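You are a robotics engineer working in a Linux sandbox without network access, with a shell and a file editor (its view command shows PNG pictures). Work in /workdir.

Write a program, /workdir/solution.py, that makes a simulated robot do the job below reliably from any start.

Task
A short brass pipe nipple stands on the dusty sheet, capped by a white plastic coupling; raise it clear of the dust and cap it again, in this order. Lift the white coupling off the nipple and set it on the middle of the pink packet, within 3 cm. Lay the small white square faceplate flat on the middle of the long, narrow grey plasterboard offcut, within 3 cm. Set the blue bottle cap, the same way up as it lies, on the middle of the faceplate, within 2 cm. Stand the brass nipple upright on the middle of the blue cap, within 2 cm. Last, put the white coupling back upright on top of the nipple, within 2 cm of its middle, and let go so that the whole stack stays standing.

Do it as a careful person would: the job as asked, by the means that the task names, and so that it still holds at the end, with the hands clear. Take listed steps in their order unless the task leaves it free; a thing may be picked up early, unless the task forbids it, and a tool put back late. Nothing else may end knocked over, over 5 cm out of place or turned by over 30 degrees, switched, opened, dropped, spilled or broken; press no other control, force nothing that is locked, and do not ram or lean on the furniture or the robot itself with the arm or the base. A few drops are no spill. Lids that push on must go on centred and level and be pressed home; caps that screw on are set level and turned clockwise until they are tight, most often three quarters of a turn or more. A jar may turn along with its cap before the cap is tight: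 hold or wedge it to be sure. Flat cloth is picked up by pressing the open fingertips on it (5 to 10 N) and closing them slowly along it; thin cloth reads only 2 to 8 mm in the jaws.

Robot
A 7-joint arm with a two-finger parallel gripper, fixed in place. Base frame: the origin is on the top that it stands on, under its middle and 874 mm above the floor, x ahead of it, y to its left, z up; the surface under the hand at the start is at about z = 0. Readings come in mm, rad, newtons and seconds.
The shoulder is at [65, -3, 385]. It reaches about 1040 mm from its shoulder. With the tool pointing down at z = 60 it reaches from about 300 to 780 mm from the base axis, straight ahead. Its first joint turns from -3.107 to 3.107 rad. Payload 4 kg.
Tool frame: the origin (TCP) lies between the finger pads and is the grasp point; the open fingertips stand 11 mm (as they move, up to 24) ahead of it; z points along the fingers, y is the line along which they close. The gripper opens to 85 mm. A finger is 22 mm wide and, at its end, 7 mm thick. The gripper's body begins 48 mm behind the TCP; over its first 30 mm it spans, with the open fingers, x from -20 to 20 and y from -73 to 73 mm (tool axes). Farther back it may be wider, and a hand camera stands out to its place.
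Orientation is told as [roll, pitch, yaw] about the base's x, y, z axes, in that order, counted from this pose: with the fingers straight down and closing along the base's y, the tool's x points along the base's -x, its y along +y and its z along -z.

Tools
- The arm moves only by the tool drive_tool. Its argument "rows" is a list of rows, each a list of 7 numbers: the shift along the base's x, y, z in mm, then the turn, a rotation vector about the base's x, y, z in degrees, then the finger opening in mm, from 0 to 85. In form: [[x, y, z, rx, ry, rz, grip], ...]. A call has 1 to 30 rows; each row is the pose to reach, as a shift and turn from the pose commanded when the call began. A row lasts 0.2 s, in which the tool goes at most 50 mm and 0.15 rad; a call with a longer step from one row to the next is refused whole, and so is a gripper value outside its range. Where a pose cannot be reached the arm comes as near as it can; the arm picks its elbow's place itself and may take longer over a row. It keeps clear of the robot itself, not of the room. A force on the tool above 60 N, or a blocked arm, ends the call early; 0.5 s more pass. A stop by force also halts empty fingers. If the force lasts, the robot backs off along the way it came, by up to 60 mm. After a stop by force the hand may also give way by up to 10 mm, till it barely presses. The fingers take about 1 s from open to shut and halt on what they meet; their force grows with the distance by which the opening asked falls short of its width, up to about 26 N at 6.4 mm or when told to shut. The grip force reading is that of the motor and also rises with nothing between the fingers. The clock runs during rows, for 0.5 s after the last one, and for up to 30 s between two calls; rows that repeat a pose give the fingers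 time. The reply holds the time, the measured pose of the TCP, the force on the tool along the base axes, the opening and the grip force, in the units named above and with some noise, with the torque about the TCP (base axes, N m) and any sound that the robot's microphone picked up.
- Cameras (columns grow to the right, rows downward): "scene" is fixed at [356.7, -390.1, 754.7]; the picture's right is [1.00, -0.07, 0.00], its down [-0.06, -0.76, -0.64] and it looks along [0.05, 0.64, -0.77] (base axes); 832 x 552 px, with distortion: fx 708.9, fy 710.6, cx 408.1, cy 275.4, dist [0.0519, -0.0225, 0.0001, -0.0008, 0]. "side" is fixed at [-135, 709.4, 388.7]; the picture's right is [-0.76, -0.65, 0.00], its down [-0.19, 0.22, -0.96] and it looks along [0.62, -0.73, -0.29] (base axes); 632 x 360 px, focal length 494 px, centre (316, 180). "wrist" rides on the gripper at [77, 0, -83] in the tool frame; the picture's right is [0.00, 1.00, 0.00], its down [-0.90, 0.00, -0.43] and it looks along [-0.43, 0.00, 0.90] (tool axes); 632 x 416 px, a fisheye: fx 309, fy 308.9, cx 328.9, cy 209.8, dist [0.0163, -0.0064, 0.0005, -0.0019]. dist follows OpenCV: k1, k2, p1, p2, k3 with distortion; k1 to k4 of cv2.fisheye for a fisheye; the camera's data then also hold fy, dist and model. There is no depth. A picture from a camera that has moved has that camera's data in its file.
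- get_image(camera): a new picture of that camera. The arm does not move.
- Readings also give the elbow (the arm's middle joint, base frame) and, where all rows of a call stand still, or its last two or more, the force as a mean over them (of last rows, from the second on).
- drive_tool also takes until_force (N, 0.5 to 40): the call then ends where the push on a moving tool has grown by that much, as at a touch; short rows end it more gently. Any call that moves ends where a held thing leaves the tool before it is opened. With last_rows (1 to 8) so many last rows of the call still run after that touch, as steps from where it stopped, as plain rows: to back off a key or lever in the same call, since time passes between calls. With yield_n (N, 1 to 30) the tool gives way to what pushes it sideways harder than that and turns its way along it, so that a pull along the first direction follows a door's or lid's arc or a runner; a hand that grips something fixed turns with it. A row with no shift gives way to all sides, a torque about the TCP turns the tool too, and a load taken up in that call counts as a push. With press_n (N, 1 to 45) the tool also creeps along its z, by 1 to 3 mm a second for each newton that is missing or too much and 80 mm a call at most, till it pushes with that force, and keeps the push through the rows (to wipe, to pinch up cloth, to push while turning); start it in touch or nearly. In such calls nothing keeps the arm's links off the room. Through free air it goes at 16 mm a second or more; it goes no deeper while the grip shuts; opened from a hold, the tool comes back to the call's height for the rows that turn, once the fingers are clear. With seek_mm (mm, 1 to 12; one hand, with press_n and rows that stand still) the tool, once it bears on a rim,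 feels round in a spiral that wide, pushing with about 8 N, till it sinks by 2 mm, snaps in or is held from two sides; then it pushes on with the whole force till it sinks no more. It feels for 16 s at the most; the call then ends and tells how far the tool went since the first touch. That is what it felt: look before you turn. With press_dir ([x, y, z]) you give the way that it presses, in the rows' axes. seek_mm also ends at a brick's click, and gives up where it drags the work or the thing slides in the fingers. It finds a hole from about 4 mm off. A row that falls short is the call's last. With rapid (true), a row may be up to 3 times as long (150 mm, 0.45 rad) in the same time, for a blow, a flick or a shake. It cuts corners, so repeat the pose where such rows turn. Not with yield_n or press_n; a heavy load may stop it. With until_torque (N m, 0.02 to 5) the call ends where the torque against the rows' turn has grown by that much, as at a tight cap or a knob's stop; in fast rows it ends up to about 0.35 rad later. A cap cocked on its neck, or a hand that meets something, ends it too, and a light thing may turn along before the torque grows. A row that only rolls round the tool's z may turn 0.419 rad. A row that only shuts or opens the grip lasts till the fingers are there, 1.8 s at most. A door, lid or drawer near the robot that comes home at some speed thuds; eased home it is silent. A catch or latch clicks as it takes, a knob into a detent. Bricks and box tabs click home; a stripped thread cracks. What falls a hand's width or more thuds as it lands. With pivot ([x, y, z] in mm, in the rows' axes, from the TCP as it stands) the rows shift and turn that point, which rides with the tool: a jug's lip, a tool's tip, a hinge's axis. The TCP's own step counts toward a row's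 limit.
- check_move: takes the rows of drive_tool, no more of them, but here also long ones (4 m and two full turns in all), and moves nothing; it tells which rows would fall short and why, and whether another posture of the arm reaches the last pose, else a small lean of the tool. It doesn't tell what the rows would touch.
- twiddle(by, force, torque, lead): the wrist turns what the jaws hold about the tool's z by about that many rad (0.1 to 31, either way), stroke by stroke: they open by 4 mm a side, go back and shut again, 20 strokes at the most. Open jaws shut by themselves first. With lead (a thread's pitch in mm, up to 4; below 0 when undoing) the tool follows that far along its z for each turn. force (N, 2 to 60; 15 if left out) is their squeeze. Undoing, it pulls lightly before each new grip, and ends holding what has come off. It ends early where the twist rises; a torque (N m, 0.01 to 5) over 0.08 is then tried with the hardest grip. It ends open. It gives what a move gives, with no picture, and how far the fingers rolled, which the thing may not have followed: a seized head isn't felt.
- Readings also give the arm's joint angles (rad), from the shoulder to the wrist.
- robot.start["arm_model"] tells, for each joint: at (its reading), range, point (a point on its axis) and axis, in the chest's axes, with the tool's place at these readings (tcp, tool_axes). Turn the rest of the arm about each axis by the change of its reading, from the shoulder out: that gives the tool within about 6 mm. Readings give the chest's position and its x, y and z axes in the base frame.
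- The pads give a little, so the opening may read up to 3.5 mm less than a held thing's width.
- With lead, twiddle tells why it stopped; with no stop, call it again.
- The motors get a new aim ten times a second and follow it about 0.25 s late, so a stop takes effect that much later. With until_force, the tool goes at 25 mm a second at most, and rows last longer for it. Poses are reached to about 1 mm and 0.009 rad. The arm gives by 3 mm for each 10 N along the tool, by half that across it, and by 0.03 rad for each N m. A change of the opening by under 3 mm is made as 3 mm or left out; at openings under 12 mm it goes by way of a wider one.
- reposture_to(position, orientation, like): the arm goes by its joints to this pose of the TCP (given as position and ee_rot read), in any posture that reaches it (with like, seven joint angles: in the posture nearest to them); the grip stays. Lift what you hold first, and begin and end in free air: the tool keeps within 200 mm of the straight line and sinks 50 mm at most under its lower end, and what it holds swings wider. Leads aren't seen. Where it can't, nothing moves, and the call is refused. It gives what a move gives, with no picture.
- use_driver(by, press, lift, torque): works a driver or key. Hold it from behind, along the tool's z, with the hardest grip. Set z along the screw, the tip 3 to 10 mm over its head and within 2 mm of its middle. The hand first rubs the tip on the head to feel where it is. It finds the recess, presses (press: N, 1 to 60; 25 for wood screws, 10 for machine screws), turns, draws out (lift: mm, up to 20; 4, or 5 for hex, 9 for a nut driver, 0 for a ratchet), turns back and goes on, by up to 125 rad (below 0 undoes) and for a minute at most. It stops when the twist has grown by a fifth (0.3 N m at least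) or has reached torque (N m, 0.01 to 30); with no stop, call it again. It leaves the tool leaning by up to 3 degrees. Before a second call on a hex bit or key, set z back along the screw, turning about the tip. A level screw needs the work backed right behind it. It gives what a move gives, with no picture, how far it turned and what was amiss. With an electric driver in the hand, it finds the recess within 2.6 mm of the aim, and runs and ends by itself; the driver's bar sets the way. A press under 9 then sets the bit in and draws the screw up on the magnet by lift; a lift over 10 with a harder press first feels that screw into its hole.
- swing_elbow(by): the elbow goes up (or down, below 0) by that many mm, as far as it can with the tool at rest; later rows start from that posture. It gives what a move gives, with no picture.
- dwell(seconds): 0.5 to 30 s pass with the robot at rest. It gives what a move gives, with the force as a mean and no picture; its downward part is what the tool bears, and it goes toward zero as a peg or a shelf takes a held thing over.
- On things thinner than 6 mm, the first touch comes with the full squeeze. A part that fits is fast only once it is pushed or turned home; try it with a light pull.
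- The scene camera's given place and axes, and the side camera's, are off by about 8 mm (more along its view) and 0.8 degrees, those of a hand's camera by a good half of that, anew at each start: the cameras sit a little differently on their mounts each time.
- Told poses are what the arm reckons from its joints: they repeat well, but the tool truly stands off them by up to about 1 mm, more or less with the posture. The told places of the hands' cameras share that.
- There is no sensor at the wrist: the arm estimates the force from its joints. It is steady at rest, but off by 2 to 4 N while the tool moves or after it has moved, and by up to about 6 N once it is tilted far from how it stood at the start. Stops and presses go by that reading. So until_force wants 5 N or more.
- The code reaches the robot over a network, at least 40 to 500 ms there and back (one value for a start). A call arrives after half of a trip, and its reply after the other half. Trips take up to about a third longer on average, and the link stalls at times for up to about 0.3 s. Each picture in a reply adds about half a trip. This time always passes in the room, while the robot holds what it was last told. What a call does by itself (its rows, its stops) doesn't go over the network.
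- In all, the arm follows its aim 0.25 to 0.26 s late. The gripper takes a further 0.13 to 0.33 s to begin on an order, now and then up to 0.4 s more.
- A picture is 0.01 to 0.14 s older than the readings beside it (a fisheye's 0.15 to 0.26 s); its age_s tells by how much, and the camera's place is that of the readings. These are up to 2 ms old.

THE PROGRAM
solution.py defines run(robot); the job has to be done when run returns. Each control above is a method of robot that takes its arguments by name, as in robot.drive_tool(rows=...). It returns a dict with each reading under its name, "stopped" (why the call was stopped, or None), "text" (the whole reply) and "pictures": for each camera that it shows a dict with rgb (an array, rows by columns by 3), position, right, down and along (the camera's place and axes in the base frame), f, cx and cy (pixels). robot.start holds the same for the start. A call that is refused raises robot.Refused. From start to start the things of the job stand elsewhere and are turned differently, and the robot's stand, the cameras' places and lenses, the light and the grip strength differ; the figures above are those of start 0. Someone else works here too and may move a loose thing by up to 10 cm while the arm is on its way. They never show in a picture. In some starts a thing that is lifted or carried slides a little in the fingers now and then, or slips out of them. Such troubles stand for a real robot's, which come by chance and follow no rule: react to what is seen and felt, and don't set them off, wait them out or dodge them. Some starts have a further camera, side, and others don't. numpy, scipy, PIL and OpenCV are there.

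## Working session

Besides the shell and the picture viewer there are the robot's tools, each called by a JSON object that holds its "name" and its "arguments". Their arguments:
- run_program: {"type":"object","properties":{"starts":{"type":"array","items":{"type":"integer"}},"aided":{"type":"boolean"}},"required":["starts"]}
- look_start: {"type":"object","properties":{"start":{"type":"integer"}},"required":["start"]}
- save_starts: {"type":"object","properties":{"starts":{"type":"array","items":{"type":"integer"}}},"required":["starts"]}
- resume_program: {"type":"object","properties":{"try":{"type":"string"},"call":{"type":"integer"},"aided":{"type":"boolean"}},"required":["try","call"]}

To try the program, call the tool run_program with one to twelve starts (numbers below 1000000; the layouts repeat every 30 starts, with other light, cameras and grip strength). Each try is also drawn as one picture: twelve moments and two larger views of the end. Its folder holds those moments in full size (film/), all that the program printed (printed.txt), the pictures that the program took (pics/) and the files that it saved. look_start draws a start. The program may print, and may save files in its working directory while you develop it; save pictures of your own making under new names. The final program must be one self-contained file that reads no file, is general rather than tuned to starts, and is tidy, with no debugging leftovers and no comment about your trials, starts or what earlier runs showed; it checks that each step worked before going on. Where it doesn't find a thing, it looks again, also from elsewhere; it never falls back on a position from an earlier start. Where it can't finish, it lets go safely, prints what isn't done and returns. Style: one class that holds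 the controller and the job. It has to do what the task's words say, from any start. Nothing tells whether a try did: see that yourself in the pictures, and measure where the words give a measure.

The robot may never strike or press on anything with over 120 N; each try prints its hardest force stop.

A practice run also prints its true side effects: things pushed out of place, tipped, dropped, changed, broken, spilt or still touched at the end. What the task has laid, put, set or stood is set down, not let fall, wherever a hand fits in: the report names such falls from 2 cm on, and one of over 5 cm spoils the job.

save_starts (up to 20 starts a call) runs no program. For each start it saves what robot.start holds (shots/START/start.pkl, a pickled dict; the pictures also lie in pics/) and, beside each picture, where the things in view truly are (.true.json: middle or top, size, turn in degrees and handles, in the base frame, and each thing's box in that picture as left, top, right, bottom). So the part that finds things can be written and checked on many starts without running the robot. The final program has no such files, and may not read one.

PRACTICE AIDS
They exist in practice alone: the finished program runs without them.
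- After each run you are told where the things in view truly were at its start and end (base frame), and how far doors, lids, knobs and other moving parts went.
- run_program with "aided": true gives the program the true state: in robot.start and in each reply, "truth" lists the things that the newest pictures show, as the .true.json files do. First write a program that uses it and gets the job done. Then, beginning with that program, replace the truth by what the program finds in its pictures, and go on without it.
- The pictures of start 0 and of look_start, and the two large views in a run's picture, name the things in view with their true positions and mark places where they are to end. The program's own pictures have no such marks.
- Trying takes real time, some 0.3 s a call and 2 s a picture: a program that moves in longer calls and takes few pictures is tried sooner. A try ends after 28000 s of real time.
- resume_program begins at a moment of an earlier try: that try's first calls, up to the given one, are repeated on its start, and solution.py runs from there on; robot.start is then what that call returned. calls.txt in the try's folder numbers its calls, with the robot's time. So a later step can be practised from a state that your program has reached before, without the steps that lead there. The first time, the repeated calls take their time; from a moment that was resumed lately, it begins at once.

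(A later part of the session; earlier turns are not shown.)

View /workdir/dev/m.jpg

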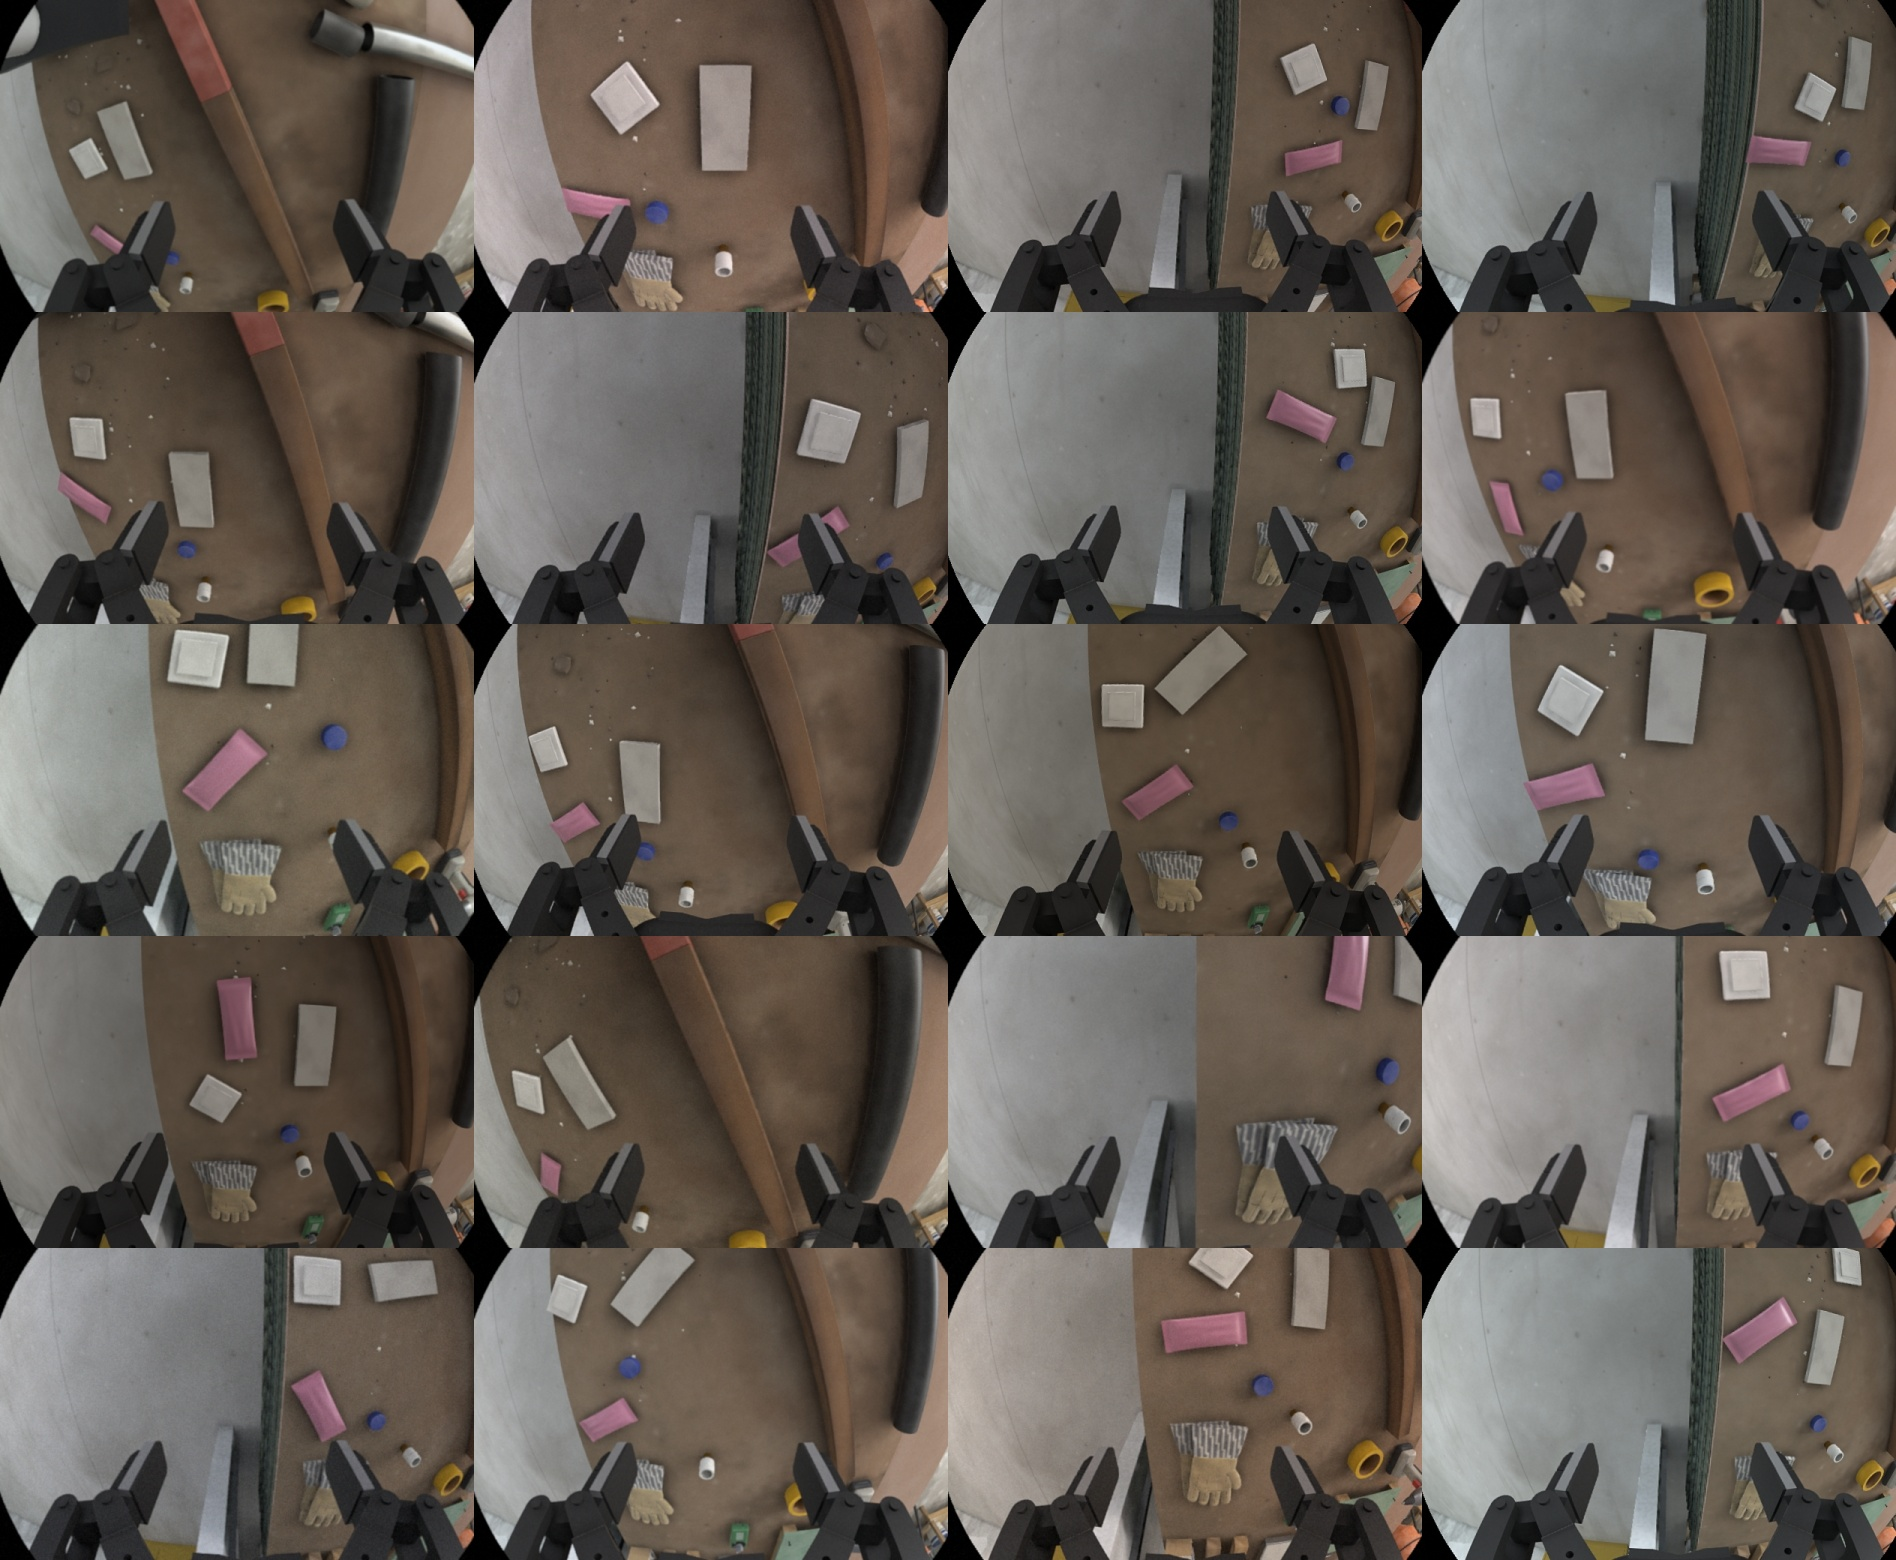

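```bash
cd /workdir; grep -E "^position|^ee_rot" runs/003_start0/printed.txt > /tmp/p.txt; python3 - <<'E'
import pickle,numpy as np,cv2
from scipy.spatial.transform import Rotation as Rot
np.set_printoptions(precision=3,suppress=True,linewidth=200)
L=[eval(l.split(':')[1]) for l in open('/tmp/p.txt')]
log=pickle.load(open('runs/003_start0/log.pkl','rb'))
for i,r in enumerate(log):
    p=r['pictures']['wrist'];pos=np.array(L[2*i]);e=L[2*i+1]
    R=Rot.from_euler('xyz',e).as_matrix()@np.diag([-1,1,-1])
    print(pos,e,R.T@(p['position']-pos),R.T@p['along'],R.T@p['right'],p['age_s'], p['position']-pos-R@[77,0,-83.6])
E
```

```text
[479.9  60.8 300.3] [0.0, 0.0, -0.002] [ 77.7    -0.055 -83.7  ] [-0.431  0.001  0.902] [0.002 1.    0.   ] 0.192 [-0.7   -0.054  0.1  ]
[750.  220.1 149.9] [0.0, 0.002, -0.002] [ 77.866  -0.755 -83.644] [-0.432  0.     0.902] [0.001 1.    0.   ] 0.188 [-0.868 -0.754  0.046]
[749.8 219.8  90.3] [0.0, 0.002, -0.002] [ 77.767  -0.455 -83.945] [-0.432  0.     0.902] [0.001 1.    0.001] 0.184 [-0.768 -0.454  0.346]
[749.4 219.7  90.8] [0.0, 0.002, 0.433] [ 77.889   0.123 -83.544] [-0.431 -0.002  0.902] [-0.001  1.     0.002] 0.193 [-0.858 -0.261 -0.054]
[749.5 219.9  90.6] [-0.001, -0.002, -2.187] [ 76.128  -0.321 -83.752] [-0.43  -0.001  0.903] [-0.001  1.     0.001] 0.205 [-0.766 -0.526  0.154]
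[667.4 186.6  89.4] [-0.001, -0.002, -2.187] [ 76.023  -0.124 -83.452] [-0.43  -0.001  0.903] [-0.     1.     0.001] 0.199 [-0.666 -0.726 -0.146]
[364.8  26.4  89.7] [0.002, 0.002, -0.808] [ 77.531  -0.45  -83.646] [-0.429 -0.002  0.903] [-0.     1.     0.002] 0.178 [-0.692  0.073  0.046]
[364.9  25.5  40.6] [0.002, 0.0, -0.81] [ 77.141  -0.953 -83.702] [-0.431  0.001  0.902] [ 0.001  1.    -0.   ] 0.193 [-0.788 -0.555  0.1  ]
[364.7  26.   40.2] [0.0, -0.002, 0.763] [ 78.136   0.297 -83.756] [-0.431 -0.001  0.902] [-0.002  1.     0.001] 0.205 [-1.026 -0.57   0.154]
[365.   26.8  40.1] [0.005, -0.003, 3.067] [ 76.07    0.531 -83.727] [-0.43  -0.     0.903] [-0.002  1.    -0.   ] 0.206 [-0.967 -0.46   0.132]
[364.4  30.8  41.2] [0.005, 0.002, 3.088] [ 75.995   0.758 -83.845] [-0.429  0.     0.903] [ 0.  1. -0.] 0.187 [-1.045 -0.702  0.247]
[364.2  30.3  41.1] [0.005, 0.002, 3.088] [ 75.973   0.358 -83.847] [-0.429  0.     0.903] [0. 1. 0.] 0.205 [-1.045 -0.302  0.247]
[364.2  30.3  41.2] [0.005, 0.002, 3.088] [ 75.973   0.358 -83.747] [-0.429  0.     0.903] [0. 1. 0.] 0.184 [-1.045 -0.302  0.147]
```

```bash
cd /workdir; cat > solution.py <<'E'
import numpy as np, pickle, time
from scipy.spatial.transform import Rotation as Rot
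N=dict(coupling='white pipe coupling',packet='wall plug packet',plate='blank faceplate',offcut='plasterboard offcut',cap='bottle cap',nipple='brass nipple')
class J:
    def __init__(s,robot):
        s.r=robot; s.last=robot.start; s.log=[]; s.T={}; s.grip=85
        s.see(robot.start)
        az=np.degrees(s.az(s.pos)); want=np.degrees(s.last['joint angles'][6])-180+az
        s.yaw=360*round(want/360)
    def az(s,p): return np.arctan2(p[1],p[0]-60)
    @property
    def pos(s): return np.array(s.last['position'],float)
    def see(s,r):
        for t in r.get('truth',[]):
            for k,n in N.items():
                if t['name']==n: s.T[k]=t
    def go(s,p,yaw=None,g=None,step=40,hold=0,**kw):
        yaw=s.yaw if yaw is None else yaw
        g=s.grip if g is None else g; s.grip=g
        R0=Rot.from_euler('xyz',s.last['ee_rot'])
        while abs(yaw-s.yaw)>170:
            s.go(s.pos+(np.array(p)-s.pos)/2,(yaw+s.yaw)/2); R0=Rot.from_euler('xyz',s.last['ee_rot'])
        d=np.array(p,float)-s.pos; rv=(Rot.from_euler('z',yaw,degrees=True)*R0.inv()).as_rotvec()
        n=int(max(1,np.ceil(np.linalg.norm(d)/step),np.ceil(np.linalg.norm(rv)/0.14)))
        rows=[[float(x) for x in [*(d*k/n),*np.degrees(rv*k/n),g]] for k in list(range(1,n+1))+[n]*hold]
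        r=s.r.drive_tool(rows=rows,**kw); s.last=r; s.yaw=yaw
        ex=[l for l in r['text'].split('\n') if l.split(':')[0] not in ('clock','position','ee_rot','force','moment','opening','grasp_force','joint angles','elbow','chest position','chest axes',"joints allow a turn about the tool's z of",'mean force')]
        print(r['clock'],'go',np.round(p,1),round(yaw),g,'err',np.round(s.pos-p,1),'rot',r['ee_rot'],'F',r['force'],'op',r['opening'],r['grasp_force'],'q3',r['joint angles'][2],r['stopped'],ex)
        return r
    def pic(s,tag,cam='wrist'):
        r=s.r.get_image(camera=cam); s.see(r)
        s.log.append(dict(tag=tag,cam=cam,pic=r['pictures'][cam],truth=r['truth'],state={k:s.last[k] for k in ('position','ee_rot','opening','joint angles','force','clock')}))
        print('   pic',len(s.log)-1,tag,[(k,t['centre'],t['tilt']) for k,t in s.T.items() if k in tag])
    def xy(s,k): return np.array(s.T[k]['centre'][:2])
    def over(s,k,z,yaw,back=0):
        c=s.xy(k)+back*np.array([np.cos(np.radians(yaw)),np.sin(np.radians(yaw))])
        return np.array([*c,z])
    def pick(s,k,z,op,yaw):
        s.go([*s.pos[:2],max(s.pos[2],130)])
        s.go(s.over(k,130,yaw),yaw,op); s.pic('far '+k)
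        for _ in range(3):
            c=s.xy(k)
            if k=='plate': yaw+=(s.T[k]['yaw']-yaw+45)%90-45
            s.go(s.over(k,max(z+45,75),yaw),yaw); s.pic('near '+k)
            if np.linalg.norm(c-s.xy(k))>3: continue
            s.go(s.over(k,z+15,yaw)); s.go(s.over(k,z+15,yaw)); s.pic('above '+k)
            if np.linalg.norm(c-s.xy(k))<3: break
            s.go([*s.pos[:2],110])
        s.go(s.over(k,z,yaw),step=3,until_force=8); s.pic('at '+k)
        s.go(s.pos,g=0,hold=2); s.pic('closed '+k)
        s.go(s.pos+[0,0,25],step=6); s.pic('lifted '+k)
        s.go([*s.pos[:2],130]); s.pic('high '+k)
    def place(s,k,on,z,op,yaw):
        s.go([*s.pos[:2],max(s.pos[2],z+60)])
        s.go(s.over(on,max(s.pos[2],z+60),yaw,40),yaw); s.pic(f'far {k} on {on}')
        s.go(s.over(on,z+35,yaw),yaw); s.pic(f'near {k} on {on}')
        zz=z+(18 if on=='nipple' else 4)
        s.go(s.over(on,zz,yaw)); s.go(s.over(on,zz,yaw)); s.pic(f'above {k} on {on}')
        s.go(s.over(on,z-4,yaw),step=1,until_force=6); s.pic(f'down {k} on {on}')
        s.go(s.pos,g=op,hold=2); s.pic(f'open {k} on {on}')
        s.go(s.pos+[0,0,60],step=15); s.pic(f'left {k} on {on}')
    def run(s):
        Y=lambda k,rel: np.degrees(s.az(s.xy(k)))+rel
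        order=[-90,-180,-270] if s.yaw==0 else [-270,-180,-90]
        for y,z in zip(order,(260,200,140)):
            s.go([520,80,z],y+10); s.pic(f'cal')
        s.go([440,80,140],order[1]); s.pic('cal')
        s.pick('coupling',53,55,Y('coupling',-180))
        s.place('coupling','packet',20+28,55,Y('packet',-180))
        s.pick('plate',13,85,Y('plate',-180))
        s.place('plate','offcut',13+12.5,85,s.yaw)
        d=s.xy('nipple')-s.xy('cap'); y=np.degrees(np.arctan2(d[1],d[0]))-180
        s.pick('cap',25,60,y)
        s.place('cap','plate',25+21.5,60,Y('plate',-180))
        s.pick('nipple',37,55,-180)
        s.place('nipple','cap',37+39.5,55,Y('plate',-180))
        s.pick('coupling',48,55,Y('coupling',-180))
        s.place('coupling','nipple',39.5+25+28,55,Y('plate',-180))
        s.pic('end','scene')
def run(robot):
    j=J(robot)
    try: j.run()
    finally: pickle.dump(j.log,open('log.pkl','wb'))
E
cp solution.py dev/aided1.py
```

```text
(no output)
```

{"name": "run_program", "arguments": {"starts": [1], "aided": true}}

```text
start 1: the program ran to its end; ended at 157 s after 159 calls; force stops 0; side effects: none; picture: runs/004_start1/film.png
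truly, at the start (base frame, mm): white pipe coupling middle [750.0, 220.0, 44.0], turned 180.0 degrees; wall plug packet middle [643.0, -28.0, 10.0], turned 173.0 degrees; blank faceplate middle [444.0, 68.0, 5.0], turned -57.0 degrees; plasterboard offcut middle [480.0, 220.0, 6.0], turned 180.0 degrees; bottle cap middle [650.0, 98.0, 9.0], turned 176.0 degrees; brass nipple middle [750.0, 220.0, 20.0], turned 180.0 degrees; red-tipped batten middle [400.0, 412.0, 29.0], turned -159.0 degrees; plaster flake middle [240.0, 19.0, 3.0], turned -113.0 degrees; plaster flake middle [160.0, 120.0, 3.0], turned -71.0 degrees
truly, at the end (base frame, mm): white pipe coupling middle [477.0, 221.0, 84.0], turned -170.0 degrees; wall plug packet middle [643.0, -28.0, 10.0], turned 173.0 degrees; blank faceplate middle [480.0, 220.0, 17.0], turned -57.0 degrees; plasterboard offcut middle [480.0, 220.0, 6.0], turned 180.0 degrees; bottle cap middle [479.0, 220.0, 30.0], turned 155.0 degrees; brass nipple middle [479.0, 221.0, 59.0], turned -153.0 degrees; red-tipped batten middle [400.0, 412.0, 29.0], turned -159.0 degrees; plaster flake middle [240.0, 19.0, 3.0], turned -113.0 degrees; plaster flake middle [160.0, 120.0, 3.0], turned -71.0 degrees
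truly, parts that move: moisture meter switch turns from 0 (shut) to 90 (open) degrees: 0 at the start, 0 to 0 on the way, 0 at the end; drywall screw gun clutch ring turns from 0 (shut) to 360 (open) degrees: 0 at the start, 0 to 0 on the way, 0 at the end
None []
   pic 60 closed coupling [('coupling', [643.0, -28.0, 39.0], 0)]
138.9 go [643.2 -28.3  72.9] -183 0 err [0.1 0.2 0.3] rot [0.0, 0.0, 3.093] F [-0.3, 1.1, 0.8] op 32.0 21.0 q3 0.169 None []
   pic 61 lifted coupling [('coupling', [644.0, -28.0, 64.0], 0)]
140.3 go [643.3 -28.1 130. ] -183 0 err [-0.7  0.3 -0.6] rot [0.0, -0.002, 3.093] F [0.1, 1.1, -1.2] op 32.0 20.8 q3 0.197 None []
   pic 62 high coupling [('coupling', [644.0, -27.0, 121.0], 0)]
141.5 go [642.6 -27.8 152.5] -183 0 err [ 0.2 -0.2  0. ] rot [-0.004, 0.005, 3.101] F [-1.1, 0.8, 0.3] op 32.0 20.7 q3 0.197 None []
143.8 go [442.6 202.4 152.5] -152 0 err [-0.1  0.6  0.3] rot [0.003, 0.002, -2.658] F [-0.1, -0.5, -0.9] op 32.0 21.3 q3 0.075 None []
   pic 63 far coupling on nipple [('coupling', [442.0, 203.0, 144.0], 0), ('nipple', [478.0, 221.0, 60.0], 0)]
145.1 go [478.  221.  127.5] -152 0 err [ 0.4 -0.9 -0.6] rot [0.002, 0.0, -2.66] F [-0.1, 1.4, -2.0] op 32.0 20.5 q3 0.07 None []
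   pic 64 near coupling on nipple [('coupling', [479.0, 221.0, 119.0], 0), ('nipple', [478.0, 221.0, 60.0], 0)]
146.3 go [478.  221.  110.5] -152 0 err [-0.1  0.6  0.6] rot [-0.003, 0.0, -2.66] F [-1.0, 0.7, 0.6] op 32.0 20.5 q3 0.059 None []
147.2 go [478.  221.  110.5] -152 0 err [ 0.5 -0.1  0.3] rot [0.004, -0.002, -2.66] F [-1.2, -0.1, 0.4] op 32.0 20.4 q3 0.065 None []
   pic 65 above coupling on nipple [('coupling', [478.0, 221.0, 102.0], 0), ('nipple', [478.0, 221.0, 60.0], 0)]
152.8 go [478.  221.   88.5] -152 0 err [0.4 0.  3.9] rot [-0.005, 0.0, -2.66] F [0.0, 1.2, 1.6] op 32.0 20.9 q3 0.052 stopped in row 23: the force on the tool changed by as much as was asked; the commanded pose now lies on the row's line, as far along as the tool got ["stopped in row 23: the force on the tool changed by as much as was asked; the commanded pose now lies on the row's line, as far along as the tool got"]
   pic 66 down coupling on nipple [('coupling', [478.0, 221.0, 84.0], 0), ('nipple', [479.0, 221.0, 59.0], 0)]
154.3 go [478.4 221.   92.4] -152 55 err [-0.4  0.1 -0.2] rot [0.004, -0.002, -2.66] F [0.1, 0.9, -0.1] op 55.2 0.1 q3 0.061 None []
   pic 67 open coupling on nipple [('coupling', [477.0, 221.0, 84.0], 0), ('nipple', [479.0, 221.0, 59.0], 0)]
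156.1 go [478.  221.1 152.2] -152 55 err [-0.8 -0.7  0.6] rot [-0.003, 0.002, -2.66] F [-0.6, 1.0, -1.2] op 55.2 0.2 q3 0.065 None []
   pic 68 left coupling on nipple [('coupling', [477.0, 221.0, 84.0], 0), ('nipple', [479.0, 221.0, 59.0], 0)]
   pic 69 end []
```

```bash
cd /workdir; cut -c1-190 runs/004_start1/printed.txt | head -135 | sed 's/None \[\]//'
```

```text
2.6 go [520  80 260] -80 85 err [ 0.  -0.3 -0.6] rot [-0.002, 0.005, -1.4] F [-1.1, 1.1, -0.7] op 85.2 0.0 q3 -0.148 
   pic 0 cal []
6.0 go [520  80 200] -170 85 err [0.5 0.2 0. ] rot [0.002, -0.005, -2.962] F [-0.6, 2.0, 0.5] op 85.2 0.0 q3 0.272 
   pic 1 cal []
9.3 go [520  80 140] -260 85 err [-0.8  0.1  0.2] rot [0.004, -0.002, 1.747] F [-0.4, 1.6, 0.1] op 85.2 0.0 q3 0.635 
   pic 2 cal []
12.3 go [440  80 140] -180 85 err [0.6 0.3 0.6] rot [-0.004, 0.007, -3.142] F [-0.1, 0.4, 0.4] op 85.2 0.1 q3 0.248 
   pic 3 cal []
13.5 go [440.6  80.3 140.6] -180 85 err [ 0.  -0.1 -0.3] rot [0.0, -0.002, 3.138] F [-0.5, 0.6, -0.1] op 85.2 0.0 q3 0.253 
16.5 go [750. 220. 130.] -162 55 err [-0.2  0.2  0.9] rot [0.002, -0.005, -2.831] F [-1.2, 1.3, 0.8] op 55.2 0.0 q3 0.218 
   pic 4 far coupling [('coupling', [750.0, 220.0, 44.0], 0)]
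17.8 go [750. 220.  98.] -162 55 err [-0.6 -0.6 -0.1] rot [0.002, 0.004, -2.833] F [-0.1, 0.1, -1.6] op 55.2 0.0 q3 0.213 
   pic 5 near coupling [('coupling', [750.0, 220.0, 44.0], 0)]
19.0 go [750. 220.  68.] -162 55 err [2.2 0.5 2.2] rot [-0.007, 0.0, -2.833] F [-0.2, 1.0, 1.5] op 55.2 0.0 q3 0.208 
19.9 go [750. 220.  68.] -162 55 err [-1.4  0.1 -2. ] rot [0.004, -0.004, -2.833] F [-1.4, 0.4, 0.2] op 55.2 0.1 q3 0.211 
   pic 6 above coupling [('coupling', [750.0, 220.0, 44.0], 0)]
21.9 go [750. 220.  53.] -162 55 err [-0.7  0.4 -1.5] rot [0.002, 0.004, -2.833] F [0.4, 0.5, 0.1] op 55.2 0.0 q3 0.208 
   pic 7 at coupling [('coupling', [750.0, 220.0, 44.0], 0)]
24.0 go [749.3 220.4  51.5] -162 0 err [ 0.6 -0.7  0.8] rot [-0.005, -0.002, -2.831] F [-1.3, 1.1, 0.4] op 32.0 20.7 q3 0.204 
   pic 8 closed coupling [('coupling', [749.0, 220.0, 44.0], 0)]
25.9 go [749.9 219.7  77.3] -162 0 err [ 0.   0.5 -0.6] rot [0.003, 0.0, -2.831] F [-1.5, 1.3, -1.3] op 32.0 21.3 q3 0.208 
   pic 9 lifted coupling [('coupling', [750.0, 221.0, 69.0], 1)]
27.3 go [749.9 220.2 130. ] -162 0 err [-0.7 -0.9  0.2] rot [0.003, -0.002, -2.831] F [-1.0, 2.0, -0.2] op 32.0 20.7 q3 0.206 
   pic 10 high coupling [('coupling', [749.0, 220.0, 122.0], 1)]
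28.6 go [749.2 219.3 130.2] -162 0 err [0.3 0.3 0.4] rot [-0.005, 0.0, -2.84] F [-0.6, 1.9, 0.4] op 32.0 20.7 q3 0.202 
31.0 go [603.  -26.1 130.6] -183 0 err [-0.7  0.7  0. ] rot [-0.002, 0.0, 3.093] F [-0.6, 1.4, 0.1] op 32.0 20.6 q3 0.253 
   pic 11 far coupling on packet [('coupling', [602.0, -25.0, 122.0], 1), ('packet', [643.0, -28.0, 10.0], 0)]
32.4 go [643. -28.  83.] -183 0 err [ 1.  -0.6  0.5] rot [0.0, 0.004, 3.092] F [-0.3, 0.9, 1.6] op 32.0 20.7 q3 0.241 
   pic 12 near coupling on packet [('coupling', [643.0, -28.0, 75.0], 1), ('packet', [643.0, -28.0, 10.0], 0)]
33.7 go [643. -28.  52.] -183 0 err [ 0.   0.3 -1. ] rot [0.005, -0.001, 3.095] F [0.2, 1.7, -0.7] op 32.0 20.7 q3 0.232 
34.6 go [643. -28.  52.] -183 0 err [-0.2  0.1  0.5] rot [0.005, -0.001, 3.095] F [0.5, 1.2, -1.1] op 32.0 21.2 q3 0.232 
   pic 13 above coupling on packet [('coupling', [643.0, -27.0, 45.0], 1), ('packet', [643.0, -28.0, 10.0], 0)]
37.6 go [643. -28.  44.] -183 0 err [ 0.4 -0.7  3. ] rot [-0.002, 0.0, 3.095] F [-1.5, 1.4, -0.2] op 32.0 20.8 q3 0.223 stopped in row 9: the force on the tool changed by as much as was aske
   pic 14 down coupling on packet [('coupling', [643.0, -28.0, 39.0], 0), ('packet', [643.0, -28.0, 10.0], 0)]
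39.1 go [643.4 -28.7  47. ] -183 55 err [ 0.   0.1 -0.1] rot [-0.002, 0.0, 3.095] F [-1.3, 1.6, -0.8] op 55.2 0.0 q3 0.223 
   pic 15 open coupling on packet [('coupling', [643.0, -28.0, 39.0], 0), ('packet', [643.0, -28.0, 10.0], 0)]
41.1 go [643.4 -28.6 106.9] -183 55 err [-0.7  0.   0.7] rot [-0.002, 0.0, 3.095] F [-0.7, 2.2, -0.5] op 55.2 0.0 q3 0.239 
   pic 16 left coupling on packet [('coupling', [643.0, -28.0, 39.0], 0), ('packet', [643.0, -28.0, 10.0], 0)]
42.3 go [642.7 -28.6 130. ] -183 55 err [ 0.1 -0.1 -0.6] rot [-0.002, 0.0, 3.095] F [-1.7, 1.7, -1.1] op 55.2 0.1 q3 0.246 
44.3 go [444.  68. 130.] -170 85 err [0.3 0.8 0.4] rot [0.004, 0.004, -2.974] F [0.3, 1.1, 0.2] op 85.2 0.0 q3 0.164 
   pic 17 far plate [('plate', [444.0, 68.0, 5.0], 0)]
46.0 go [444.  68.  75.] -147 85 err [ 0.1 -0.3 -0.6] rot [-0.002, -0.007, -2.562] F [-0.7, 1.0, 0.1] op 85.2 0.1 q3 0.033 
   pic 18 near plate [('plate', [444.0, 68.0, 5.0], 0)]
47.3 go [444.  68.  28.] -147 85 err [0.1 0.  0.4] rot [0.0, 0.003, -2.564] F [-0.5, 0.1, -0.1] op 85.2 0.2 q3 0.016 
48.2 go [444.  68.  28.] -147 85 err [-0.2  0.   0. ] rot [0.0, 0.003, -2.564] F [-0.4, 0.2, -0.3] op 85.2 0.1 q3 0.016 
   pic 19 above plate [('plate', [444.0, 68.0, 5.0], 0)]
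50.4 go [444.  68.  13.] -147 85 err [-0.8 -0.4 -0.6] rot [-0.002, -0.003, -2.571] F [0.0, 0.9, 0.2] op 85.2 0.0 q3 0.016 
   pic 20 at plate [('plate', [444.0, 68.0, 5.0], 0)]
52.5 go [443.2  67.6  12.4] -147 0 err [0.6 0.3 0.8] rot [0.0, -0.004, -2.562] F [-0.3, 0.6, -0.4] op 82.0 21.0 q3 0.016 
   pic 21 closed plate [('plate', [444.0, 68.0, 5.0], 0)]
54.4 go [443.8  67.9  38.2] -147 0 err [-0.3 -0.1 -0.4] rot [0.002, 0.005, -2.568] F [-0.9, 0.4, 0.3] op 82.0 20.5 q3 0.017 
   pic 22 lifted plate [('plate', [443.0, 68.0, 29.0], 0)]
56.1 go [443.5  67.8 130. ] -147 0 err [0.3 0.1 0.8] rot [0.002, 0.0, -2.566] F [-1.1, 1.8, -1.4] op 82.0 20.3 q3 0.066 
   pic 23 high plate [('plate', [444.0, 68.0, 122.0], 0)]
57.3 go [443.8  67.9 130.8] -147 0 err [-0.2 -0.1 -0.7] rot [0.002, 0.0, -2.566] F [-1.1, 1.7, -1.3] op 82.0 20.3 q3 0.066 
58.7 go [446.5 198.2 130.1] -147 0 err [ 0.3  0.5 -0.7] rot [-0.003, -0.002, -2.567] F [0.1, 0.7, -0.4] op 82.0 20.4 q3 0.094 
   pic 24 far plate on offcut [('plate', [446.0, 199.0, 121.0], 0), ('offcut', [480.0, 220.0, 6.0], 0)]
60.3 go [480.  220.   60.5] -147 0 err [-0.4 -0.6 -0.1] rot [-0.005, 0.0, -2.567] F [0.5, 1.3, 0.2] op 82.0 21.0 q3 0.073 
   pic 25 near plate on offcut [('plate', [479.0, 220.0, 52.0], 0), ('offcut', [480.0, 220.0, 6.0], 0)]
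61.4 go [480.  220.   29.5] -147 0 err [0.7 0.7 1.1] rot [0.004, -0.002, -2.559] F [-1.7, 1.7, -0.1] op 82.0 21.0 q3 0.072 
62.3 go [480.  220.   29.5] -147 0 err [-0.2 -0.8 -0.5] rot [0.004, -0.002, -2.567] F [-0.3, 1.5, 0.5] op 82.0 20.9 q3 0.072 
   pic 26 above plate on offcut [('plate', [480.0, 220.0, 20.0], 0), ('offcut', [480.0, 220.0, 6.0], 0)]
65.1 go [480.  220.   21.5] -147 0 err [ 0.5 -0.3  4.3] rot [-0.001, 0.002, -2.568] F [-0.6, 1.1, 0.4] op 82.0 20.5 q3 0.065 stopped in row 8: the force on the tool changed by as much as was
   pic 27 down plate on offcut [('plate', [480.0, 220.0, 17.0], 0), ('offcut', [480.0, 220.0, 6.0], 0)]
66.6 go [480.5 219.7  25.8] -147 85 err [-0.1  0.  -0.1] rot [-0.001, 0.002, -2.568] F [-0.6, 1.0, 0.1] op 85.2 0.1 q3 0.065 
   pic 28 open plate on offcut [('plate', [480.0, 220.0, 17.0], 0), ('offcut', [480.0, 220.0, 6.0], 0)]
68.4 go [480.4 219.7  85.7] -147 85 err [-0.8  0.   0.1] rot [-0.001, 0.004, -2.568] F [0.2, 1.3, -0.2] op 85.2 0.1 q3 0.08 
   pic 29 left plate on offcut [('plate', [480.0, 220.0, 17.0], 0), ('offcut', [480.0, 220.0, 6.0], 0)]
69.8 go [479.6 219.7 130. ] -147 85 err [ 0.3 -0.1 -0.4] rot [-0.002, 0.002, -2.559] F [-1.7, 1.5, -0.6] op 85.2 0.1 q3 0.089 
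71.6 go [650.  98. 130.] -129 60 err [ 0.   0.1 -0.4] rot [-0.004, -0.007, -2.26] F [-1.2, 0.3, 0.1] op 60.5 0.1 q3 -0.016 
   pic 30 far cap [('cap', [650.0, 98.0, 9.0], 0)]
73.0 go [650.  98.  75.] -129 60 err [0.6 0.2 0.7] rot [0.002, 0.002, -2.256] F [-0.8, 1.2, -0.1] op 60.5 0.0 q3 -0.017 
   pic 31 near cap [('cap', [650.0, 98.0, 9.0], 0)]
74.3 go [650.  98.  40.] -129 60 err [-1.  -0.5 -0.4] rot [0.002, 0.0, -2.256] F [-1.3, 1.5, 0.1] op 60.5 0.0 q3 -0.017 
75.2 go [650.  98.  40.] -129 60 err [0.8 0.2 0.2] rot [0.004, 0.002, -2.256] F [-1.2, 1.8, 1.0] op 60.5 0.1 q3 -0.017 
   pic 32 above cap [('cap', [650.0, 98.0, 9.0], 0)]
77.4 go [650.  98.  25.] -129 60 err [-0.2  0.1  0.1] rot [0.004, 0.002, -2.256] F [-1.5, 1.7, 0.3] op 60.5 0.0 q3 -0.017 
   pic 33 at cap [('cap', [650.0, 98.0, 9.0], 0)]
79.7 go [649.8  98.1  25.1] -129 0 err [-0.2  0.3  0.3] rot [-0.007, -0.002, -2.264] F [-0.6, 1.3, -0.1] op 40.0 20.4 q3 -0.019 
   pic 34 closed cap [('cap', [649.0, 98.0, 9.0], 0)]
81.6 go [649.6  98.4  50.4] -129 0 err [-0.4  0.1 -0.5] rot [0.0, -0.005, -2.255] F [-1.8, 1.7, 0.0] op 40.0 20.6 q3 0.007 
   pic 35 lifted cap [('cap', [648.0, 98.0, 34.0], 0)]
83.2 go [649.2  98.5 130. ] -129 0 err [ 0.6 -0.5  0. ] rot [-0.005, 0.002, -2.255] F [-1.6, 1.1, -0.7] op 40.0 20.7 q3 -0.005 
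   pic 36 high cap [('cap', [649.0, 98.0, 114.0], 0)]
84.3 go [649.8  98.  130. ] -129 0 err [ 0.   0.2 -0.1] rot [0.003, -0.002, -2.264] F [-1.8, 2.1, 0.0] op 40.0 20.8 q3 0.003 
86.3 go [444.6 201.4 129.9] -152 0 err [-0.8 -0.   0.4] rot [0.002, 0.003, -2.658] F [-0.2, 0.7, 0.3] op 40.0 20.6 q3 0.105 
   pic 37 far cap on plate [('plate', [480.0, 220.0, 17.0], 0), ('cap', [443.0, 201.0, 114.0], 1)]
87.7 go [480.  220.   81.5] -152 0 err [ 0.6  0.3 -0.5] rot [0.002, 0.003, -2.656] F [-0.3, 2.4, -0.8] op 40.0 20.4 q3 0.091 
   pic 38 near cap on plate [('plate', [480.0, 220.0, 17.0], 0), ('cap', [480.0, 220.0, 65.0], 1)]
88.9 go [480.  220.   50.5] -152 0 err [-0.1  0.   0.1] rot [0.0, -0.004, -2.656] F [-1.2, 2.0, 0.7] op 40.0 20.8 q3 0.08 
89.7 go [480.  220.   50.5] -152 0 err [0.4 0.1 0.1] rot [0.0, -0.004, -2.658] F [-1.6, 2.0, 0.0] op 40.0 20.0 q3 0.08 
   pic 39 above cap on plate [('plate', [480.0, 220.0, 17.0], 0), ('cap', [479.0, 220.0, 34.0], 0)]
92.8 go [480.  220.   42.5] -152 0 err [0.3 0.2 4.5] rot [0.0, 0.005, -2.665] F [-0.8, 1.9, 0.2] op 40.0 20.7 q3 0.079 stopped in row 9: the force on the tool changed by as much as was asked
   pic 40 down cap on plate [('plate', [480.0, 220.0, 17.0], 0), ('cap', [479.0, 220.0, 31.0], 1)]
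94.3 go [480.3 220.2  47. ] -152 60 err [-0.7 -0.6  0. ] rot [0.0, 0.005, -2.657] F [0.0, 1.7, -0.4] op 60.5 0.1 q3 0.077 
   pic 41 open cap on plate [('plate', [480.0, 220.0, 17.0], 0), ('cap', [478.0, 220.0, 31.0], 0)]
96.1 go [479.6 219.6 107. ] -152 60 err [-0.2  0.  -0.2] rot [0.0, -0.002, -2.657] F [0.0, 1.6, -0.1] op 60.5 0.1 q3 0.094 
   pic 42 left cap on plate [('plate', [480.0, 220.0, 17.0], 0), ('cap', [478.0, 220.0, 31.0], 0)]
97.2 go [479.4 219.6 130. ] -152 60 err [-0.1 -0.2  0.1] rot [0.0, -0.004, -2.657] F [-0.3, 1.2, -1.0] op 60.5 0.0 q3 0.099 
99.7 go [750. 220. 130.] -180 55 err [ 0.4 -0.1 -1. ] rot [-0.002, 0.0, 3.135] F [-1.5, 0.5, 0.0] op 55.2 0.1 q3 0.222 
   pic 43 far nipple [('nipple', [750.0, 220.0, 20.0], 0)]
101.1 go [750. 220.  82.] -180 55 err [ 0.  -0.2  0.7] rot [-0.002, 0.0, -3.14] F [-1.3, 1.4, 0.4] op 55.2 0.0 q3 0.216 
   pic 44 near nipple [('nipple', [750.0, 220.0, 20.0], 0)]
102.2 go [750. 220.  52.] -180 55 err [1.8 0.9 2.4] rot [-0.004, 0.003, -3.14] F [0.0, 1.5, 2.2] op 55.5 0.1 q3 0.213 
103.1 go [750. 220.  52.] -180 55 err [-1.7  0.4 -2.5] rot [0.009, -0.002, -3.14] F [-0.8, 2.5, 0.3] op 55.2 0.1 q3 0.218 
   pic 45 above nipple [('nipple', [750.0, 220.0, 20.0], 0)]
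105.1 go [750. 220.  37.] -180 55 err [ 0.  -0.7  0.6] rot [-0.005, 0.0, -3.14] F [-0.7, -0.2, 1.7] op 55.2 0.0 q3 0.209 
   pic 46 at nipple [('nipple', [750.0, 220.0, 20.0], 0)]
106.7 go [750.  219.3  37.6] -180 0 err [-0.6  0.1 -0.3] rot [0.002, 0.002, 3.134] F [-1.8, -0.2, 0.8] op 26.0 20.5 q3 0.215 
   pic 47 closed nipple [('nipple', [750.0, 220.0, 20.0], 0)]
108.6 go [749.4 219.4  62.3] -180 0 err [ 0.5 -0.1  0. ] rot [0.002, 0.0, -3.14] F [-0.9, 0.1, -0.6] op 26.0 20.6 q3 0.213 
   pic 48 lifted nipple [('nipple', [750.0, 220.0, 45.0], 0)]
110.0 go [749.9 219.3 130. ] -180 0 err [-0.2  0.1  0.2] rot [-0.005, -0.002, -3.14] F [-0.3, 2.5, -1.6] op 26.0 20.7 q3 0.206 
   pic 49 high nipple [('nipple', [750.0, 220.0, 113.0], 0)]
111.1 go [749.7 219.4 136.5] -180 0 err [-0.2  0.3 -0.3] rot [0.003, 0.002, -3.14] F [-0.6, 1.5, -1.0] op 26.0 20.7 q3 0.211 
113.8 go [442.6 201.4 136.5] -152 0 err [ 0.5 -0.2  0.7] rot [0.002, 0.0, -2.655] F [-0.7, 1.9, -0.8] op 26.0 20.7 q3 0.093 
   pic 50 far nipple on cap [('cap', [478.0, 220.0, 31.0], 0), ('nipple', [443.0, 202.0, 120.0], 0)]
115.1 go [478.  220.  111.5] -152 0 err [-0.1 -0.3 -0.8] rot [0.0, -0.003, -2.667] F [-1.2, 0.7, 0.0] op 26.0 21.0 q3 0.089 
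   pic 51 near nipple on cap [('cap', [478.0, 220.0, 31.0], 0), ('nipple', [478.0, 220.0, 94.0], 0)]
116.3 go [478.  220.   80.5] -152 0 err [-0.2 -0.1  0.2] rot [0.0, -0.001, -2.657] F [0.1, 0.9, 0.0] op 26.0 20.6 q3 0.077 
117.2 go [478.  220.   80.5] -152 0 err [0.5 0.3 0.2] rot [0.0, -0.001, -2.657] F [-0.2, 1.7, -0.1] op 26.0 21.0 q3 0.077 
   pic 52 above nipple on cap [('cap', [478.0, 220.0, 31.0], 0), ('nipple', [479.0, 221.0, 64.0], 0)]
120.2 go [478.  220.   72.5] -152 0 err [0.1 0.1 3.7] rot [0.0, -0.001, -2.657] F [-1.3, 1.1, 0.6] op 26.0 20.8 q3 0.075 stopped in row 9: the force on the tool changed by as much as was ask
   pic 53 down nipple on cap [('cap', [478.0, 220.0, 30.0], 0), ('nipple', [478.0, 221.0, 59.0], 0)]
121.7 go [478.1 220.1  76.2] -152 55 err [ 0.   0.  -0.1] rot [0.0, 0.003, -2.663] F [-0.2, 2.1, -0.4] op 54.8 0.0 q3 0.077 
   pic 54 open nipple on cap [('cap', [479.0, 220.0, 31.0], 0), ('nipple', [478.0, 221.0, 60.0], 0)]
123.6 go [478.1 220.1 136.1] -152 55 err [ 0.  -0.1  0.7] rot [0.0, 0.002, -2.655] F [-0.4, 1.2, 0.6] op 54.8 0.1 q3 0.087 
   pic 55 left nipple on cap [('cap', [479.0, 220.0, 31.0], 0), ('nipple', [478.0, 221.0, 60.0], 0)]
124.7 go [478.1 220.  136.8] -152 55 err [-0.2 -0.3 -0.5] rot [0.0, 0.0, -2.663] F [-0.9, 0.9, 0.2] op 54.8 0.0 q3 0.091 
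127.7 go [643. -28. 130.] -183 55 err [0.6 1.3 0.2] rot [0.0, -0.003, 3.093] F [-0.1, 1.2, -0.7] op 54.8 0.1 q3 0.188 
   pic 56 far coupling [('coupling', [643.0, -28.0, 39.0], 0)]
129.6 go [643. -28.  93.] -183 55 err [-0.4 -1.1 -0.7] rot [0.0, 0.0, 3.093] F [-0.4, 1.4, 0.5] op 54.8 0.1 q3 0.176 
   pic 57 near coupling [('coupling', [643.0, -28.0, 39.0], 0)]
131.6 go [643. -28.  63.] -183 55 err [0.1 0.5 0.7] rot [0.0, 0.0, 3.093] F [-1.4, 1.1, 0.7] op 54.8 0.1 q3 0.168 
132.4 go [643. -28.  63.] -183 55 err [-0.1 -0.7  0.1] rot [0.0, 0.0, 3.093] F [-2.0, 0.9, 0.6] op 54.8 0.0 q3 0.168 
```

```bash
cd /workdir; cat > dev/lm.py <<'E'
import sys,cv2,numpy as np,pickle
log=pickle.load(open(sys.argv[1]+'/log.pkl','rb')); cols=int(sys.argv[2]); crop=sys.argv[3]; idx=[int(x) for x in sys.argv[4:]]
ims=[]
for i in idx:
    im=log[i]['pic']['rgb'][:,:,::-1].copy()
    if crop=='c': im=cv2.resize(im[130:380,205:455],(470,470),interpolation=cv2.INTER_CUBIC)
    elif crop=='s': im=cv2.resize(im,(474,312),interpolation=cv2.INTER_AREA)
    cv2.putText(im,f"{i} {log[i]['tag']}",(5,18),0,0.55,(0,255,255),1); ims.append(im)
while len(ims)%cols: ims.append(ims[0]*0)
cv2.imwrite('dev/m.jpg',np.vstack([np.hstack(ims[i:i+cols]) for i in range(0,len(ims),cols)]),[1,92])
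E
python3 dev/lm.py runs/004_start1 4 s 0 1 2 3 8 10 12 15 20 21 23 26 27 33 37 40 43 44 46 49
```

```text
(no output)
```

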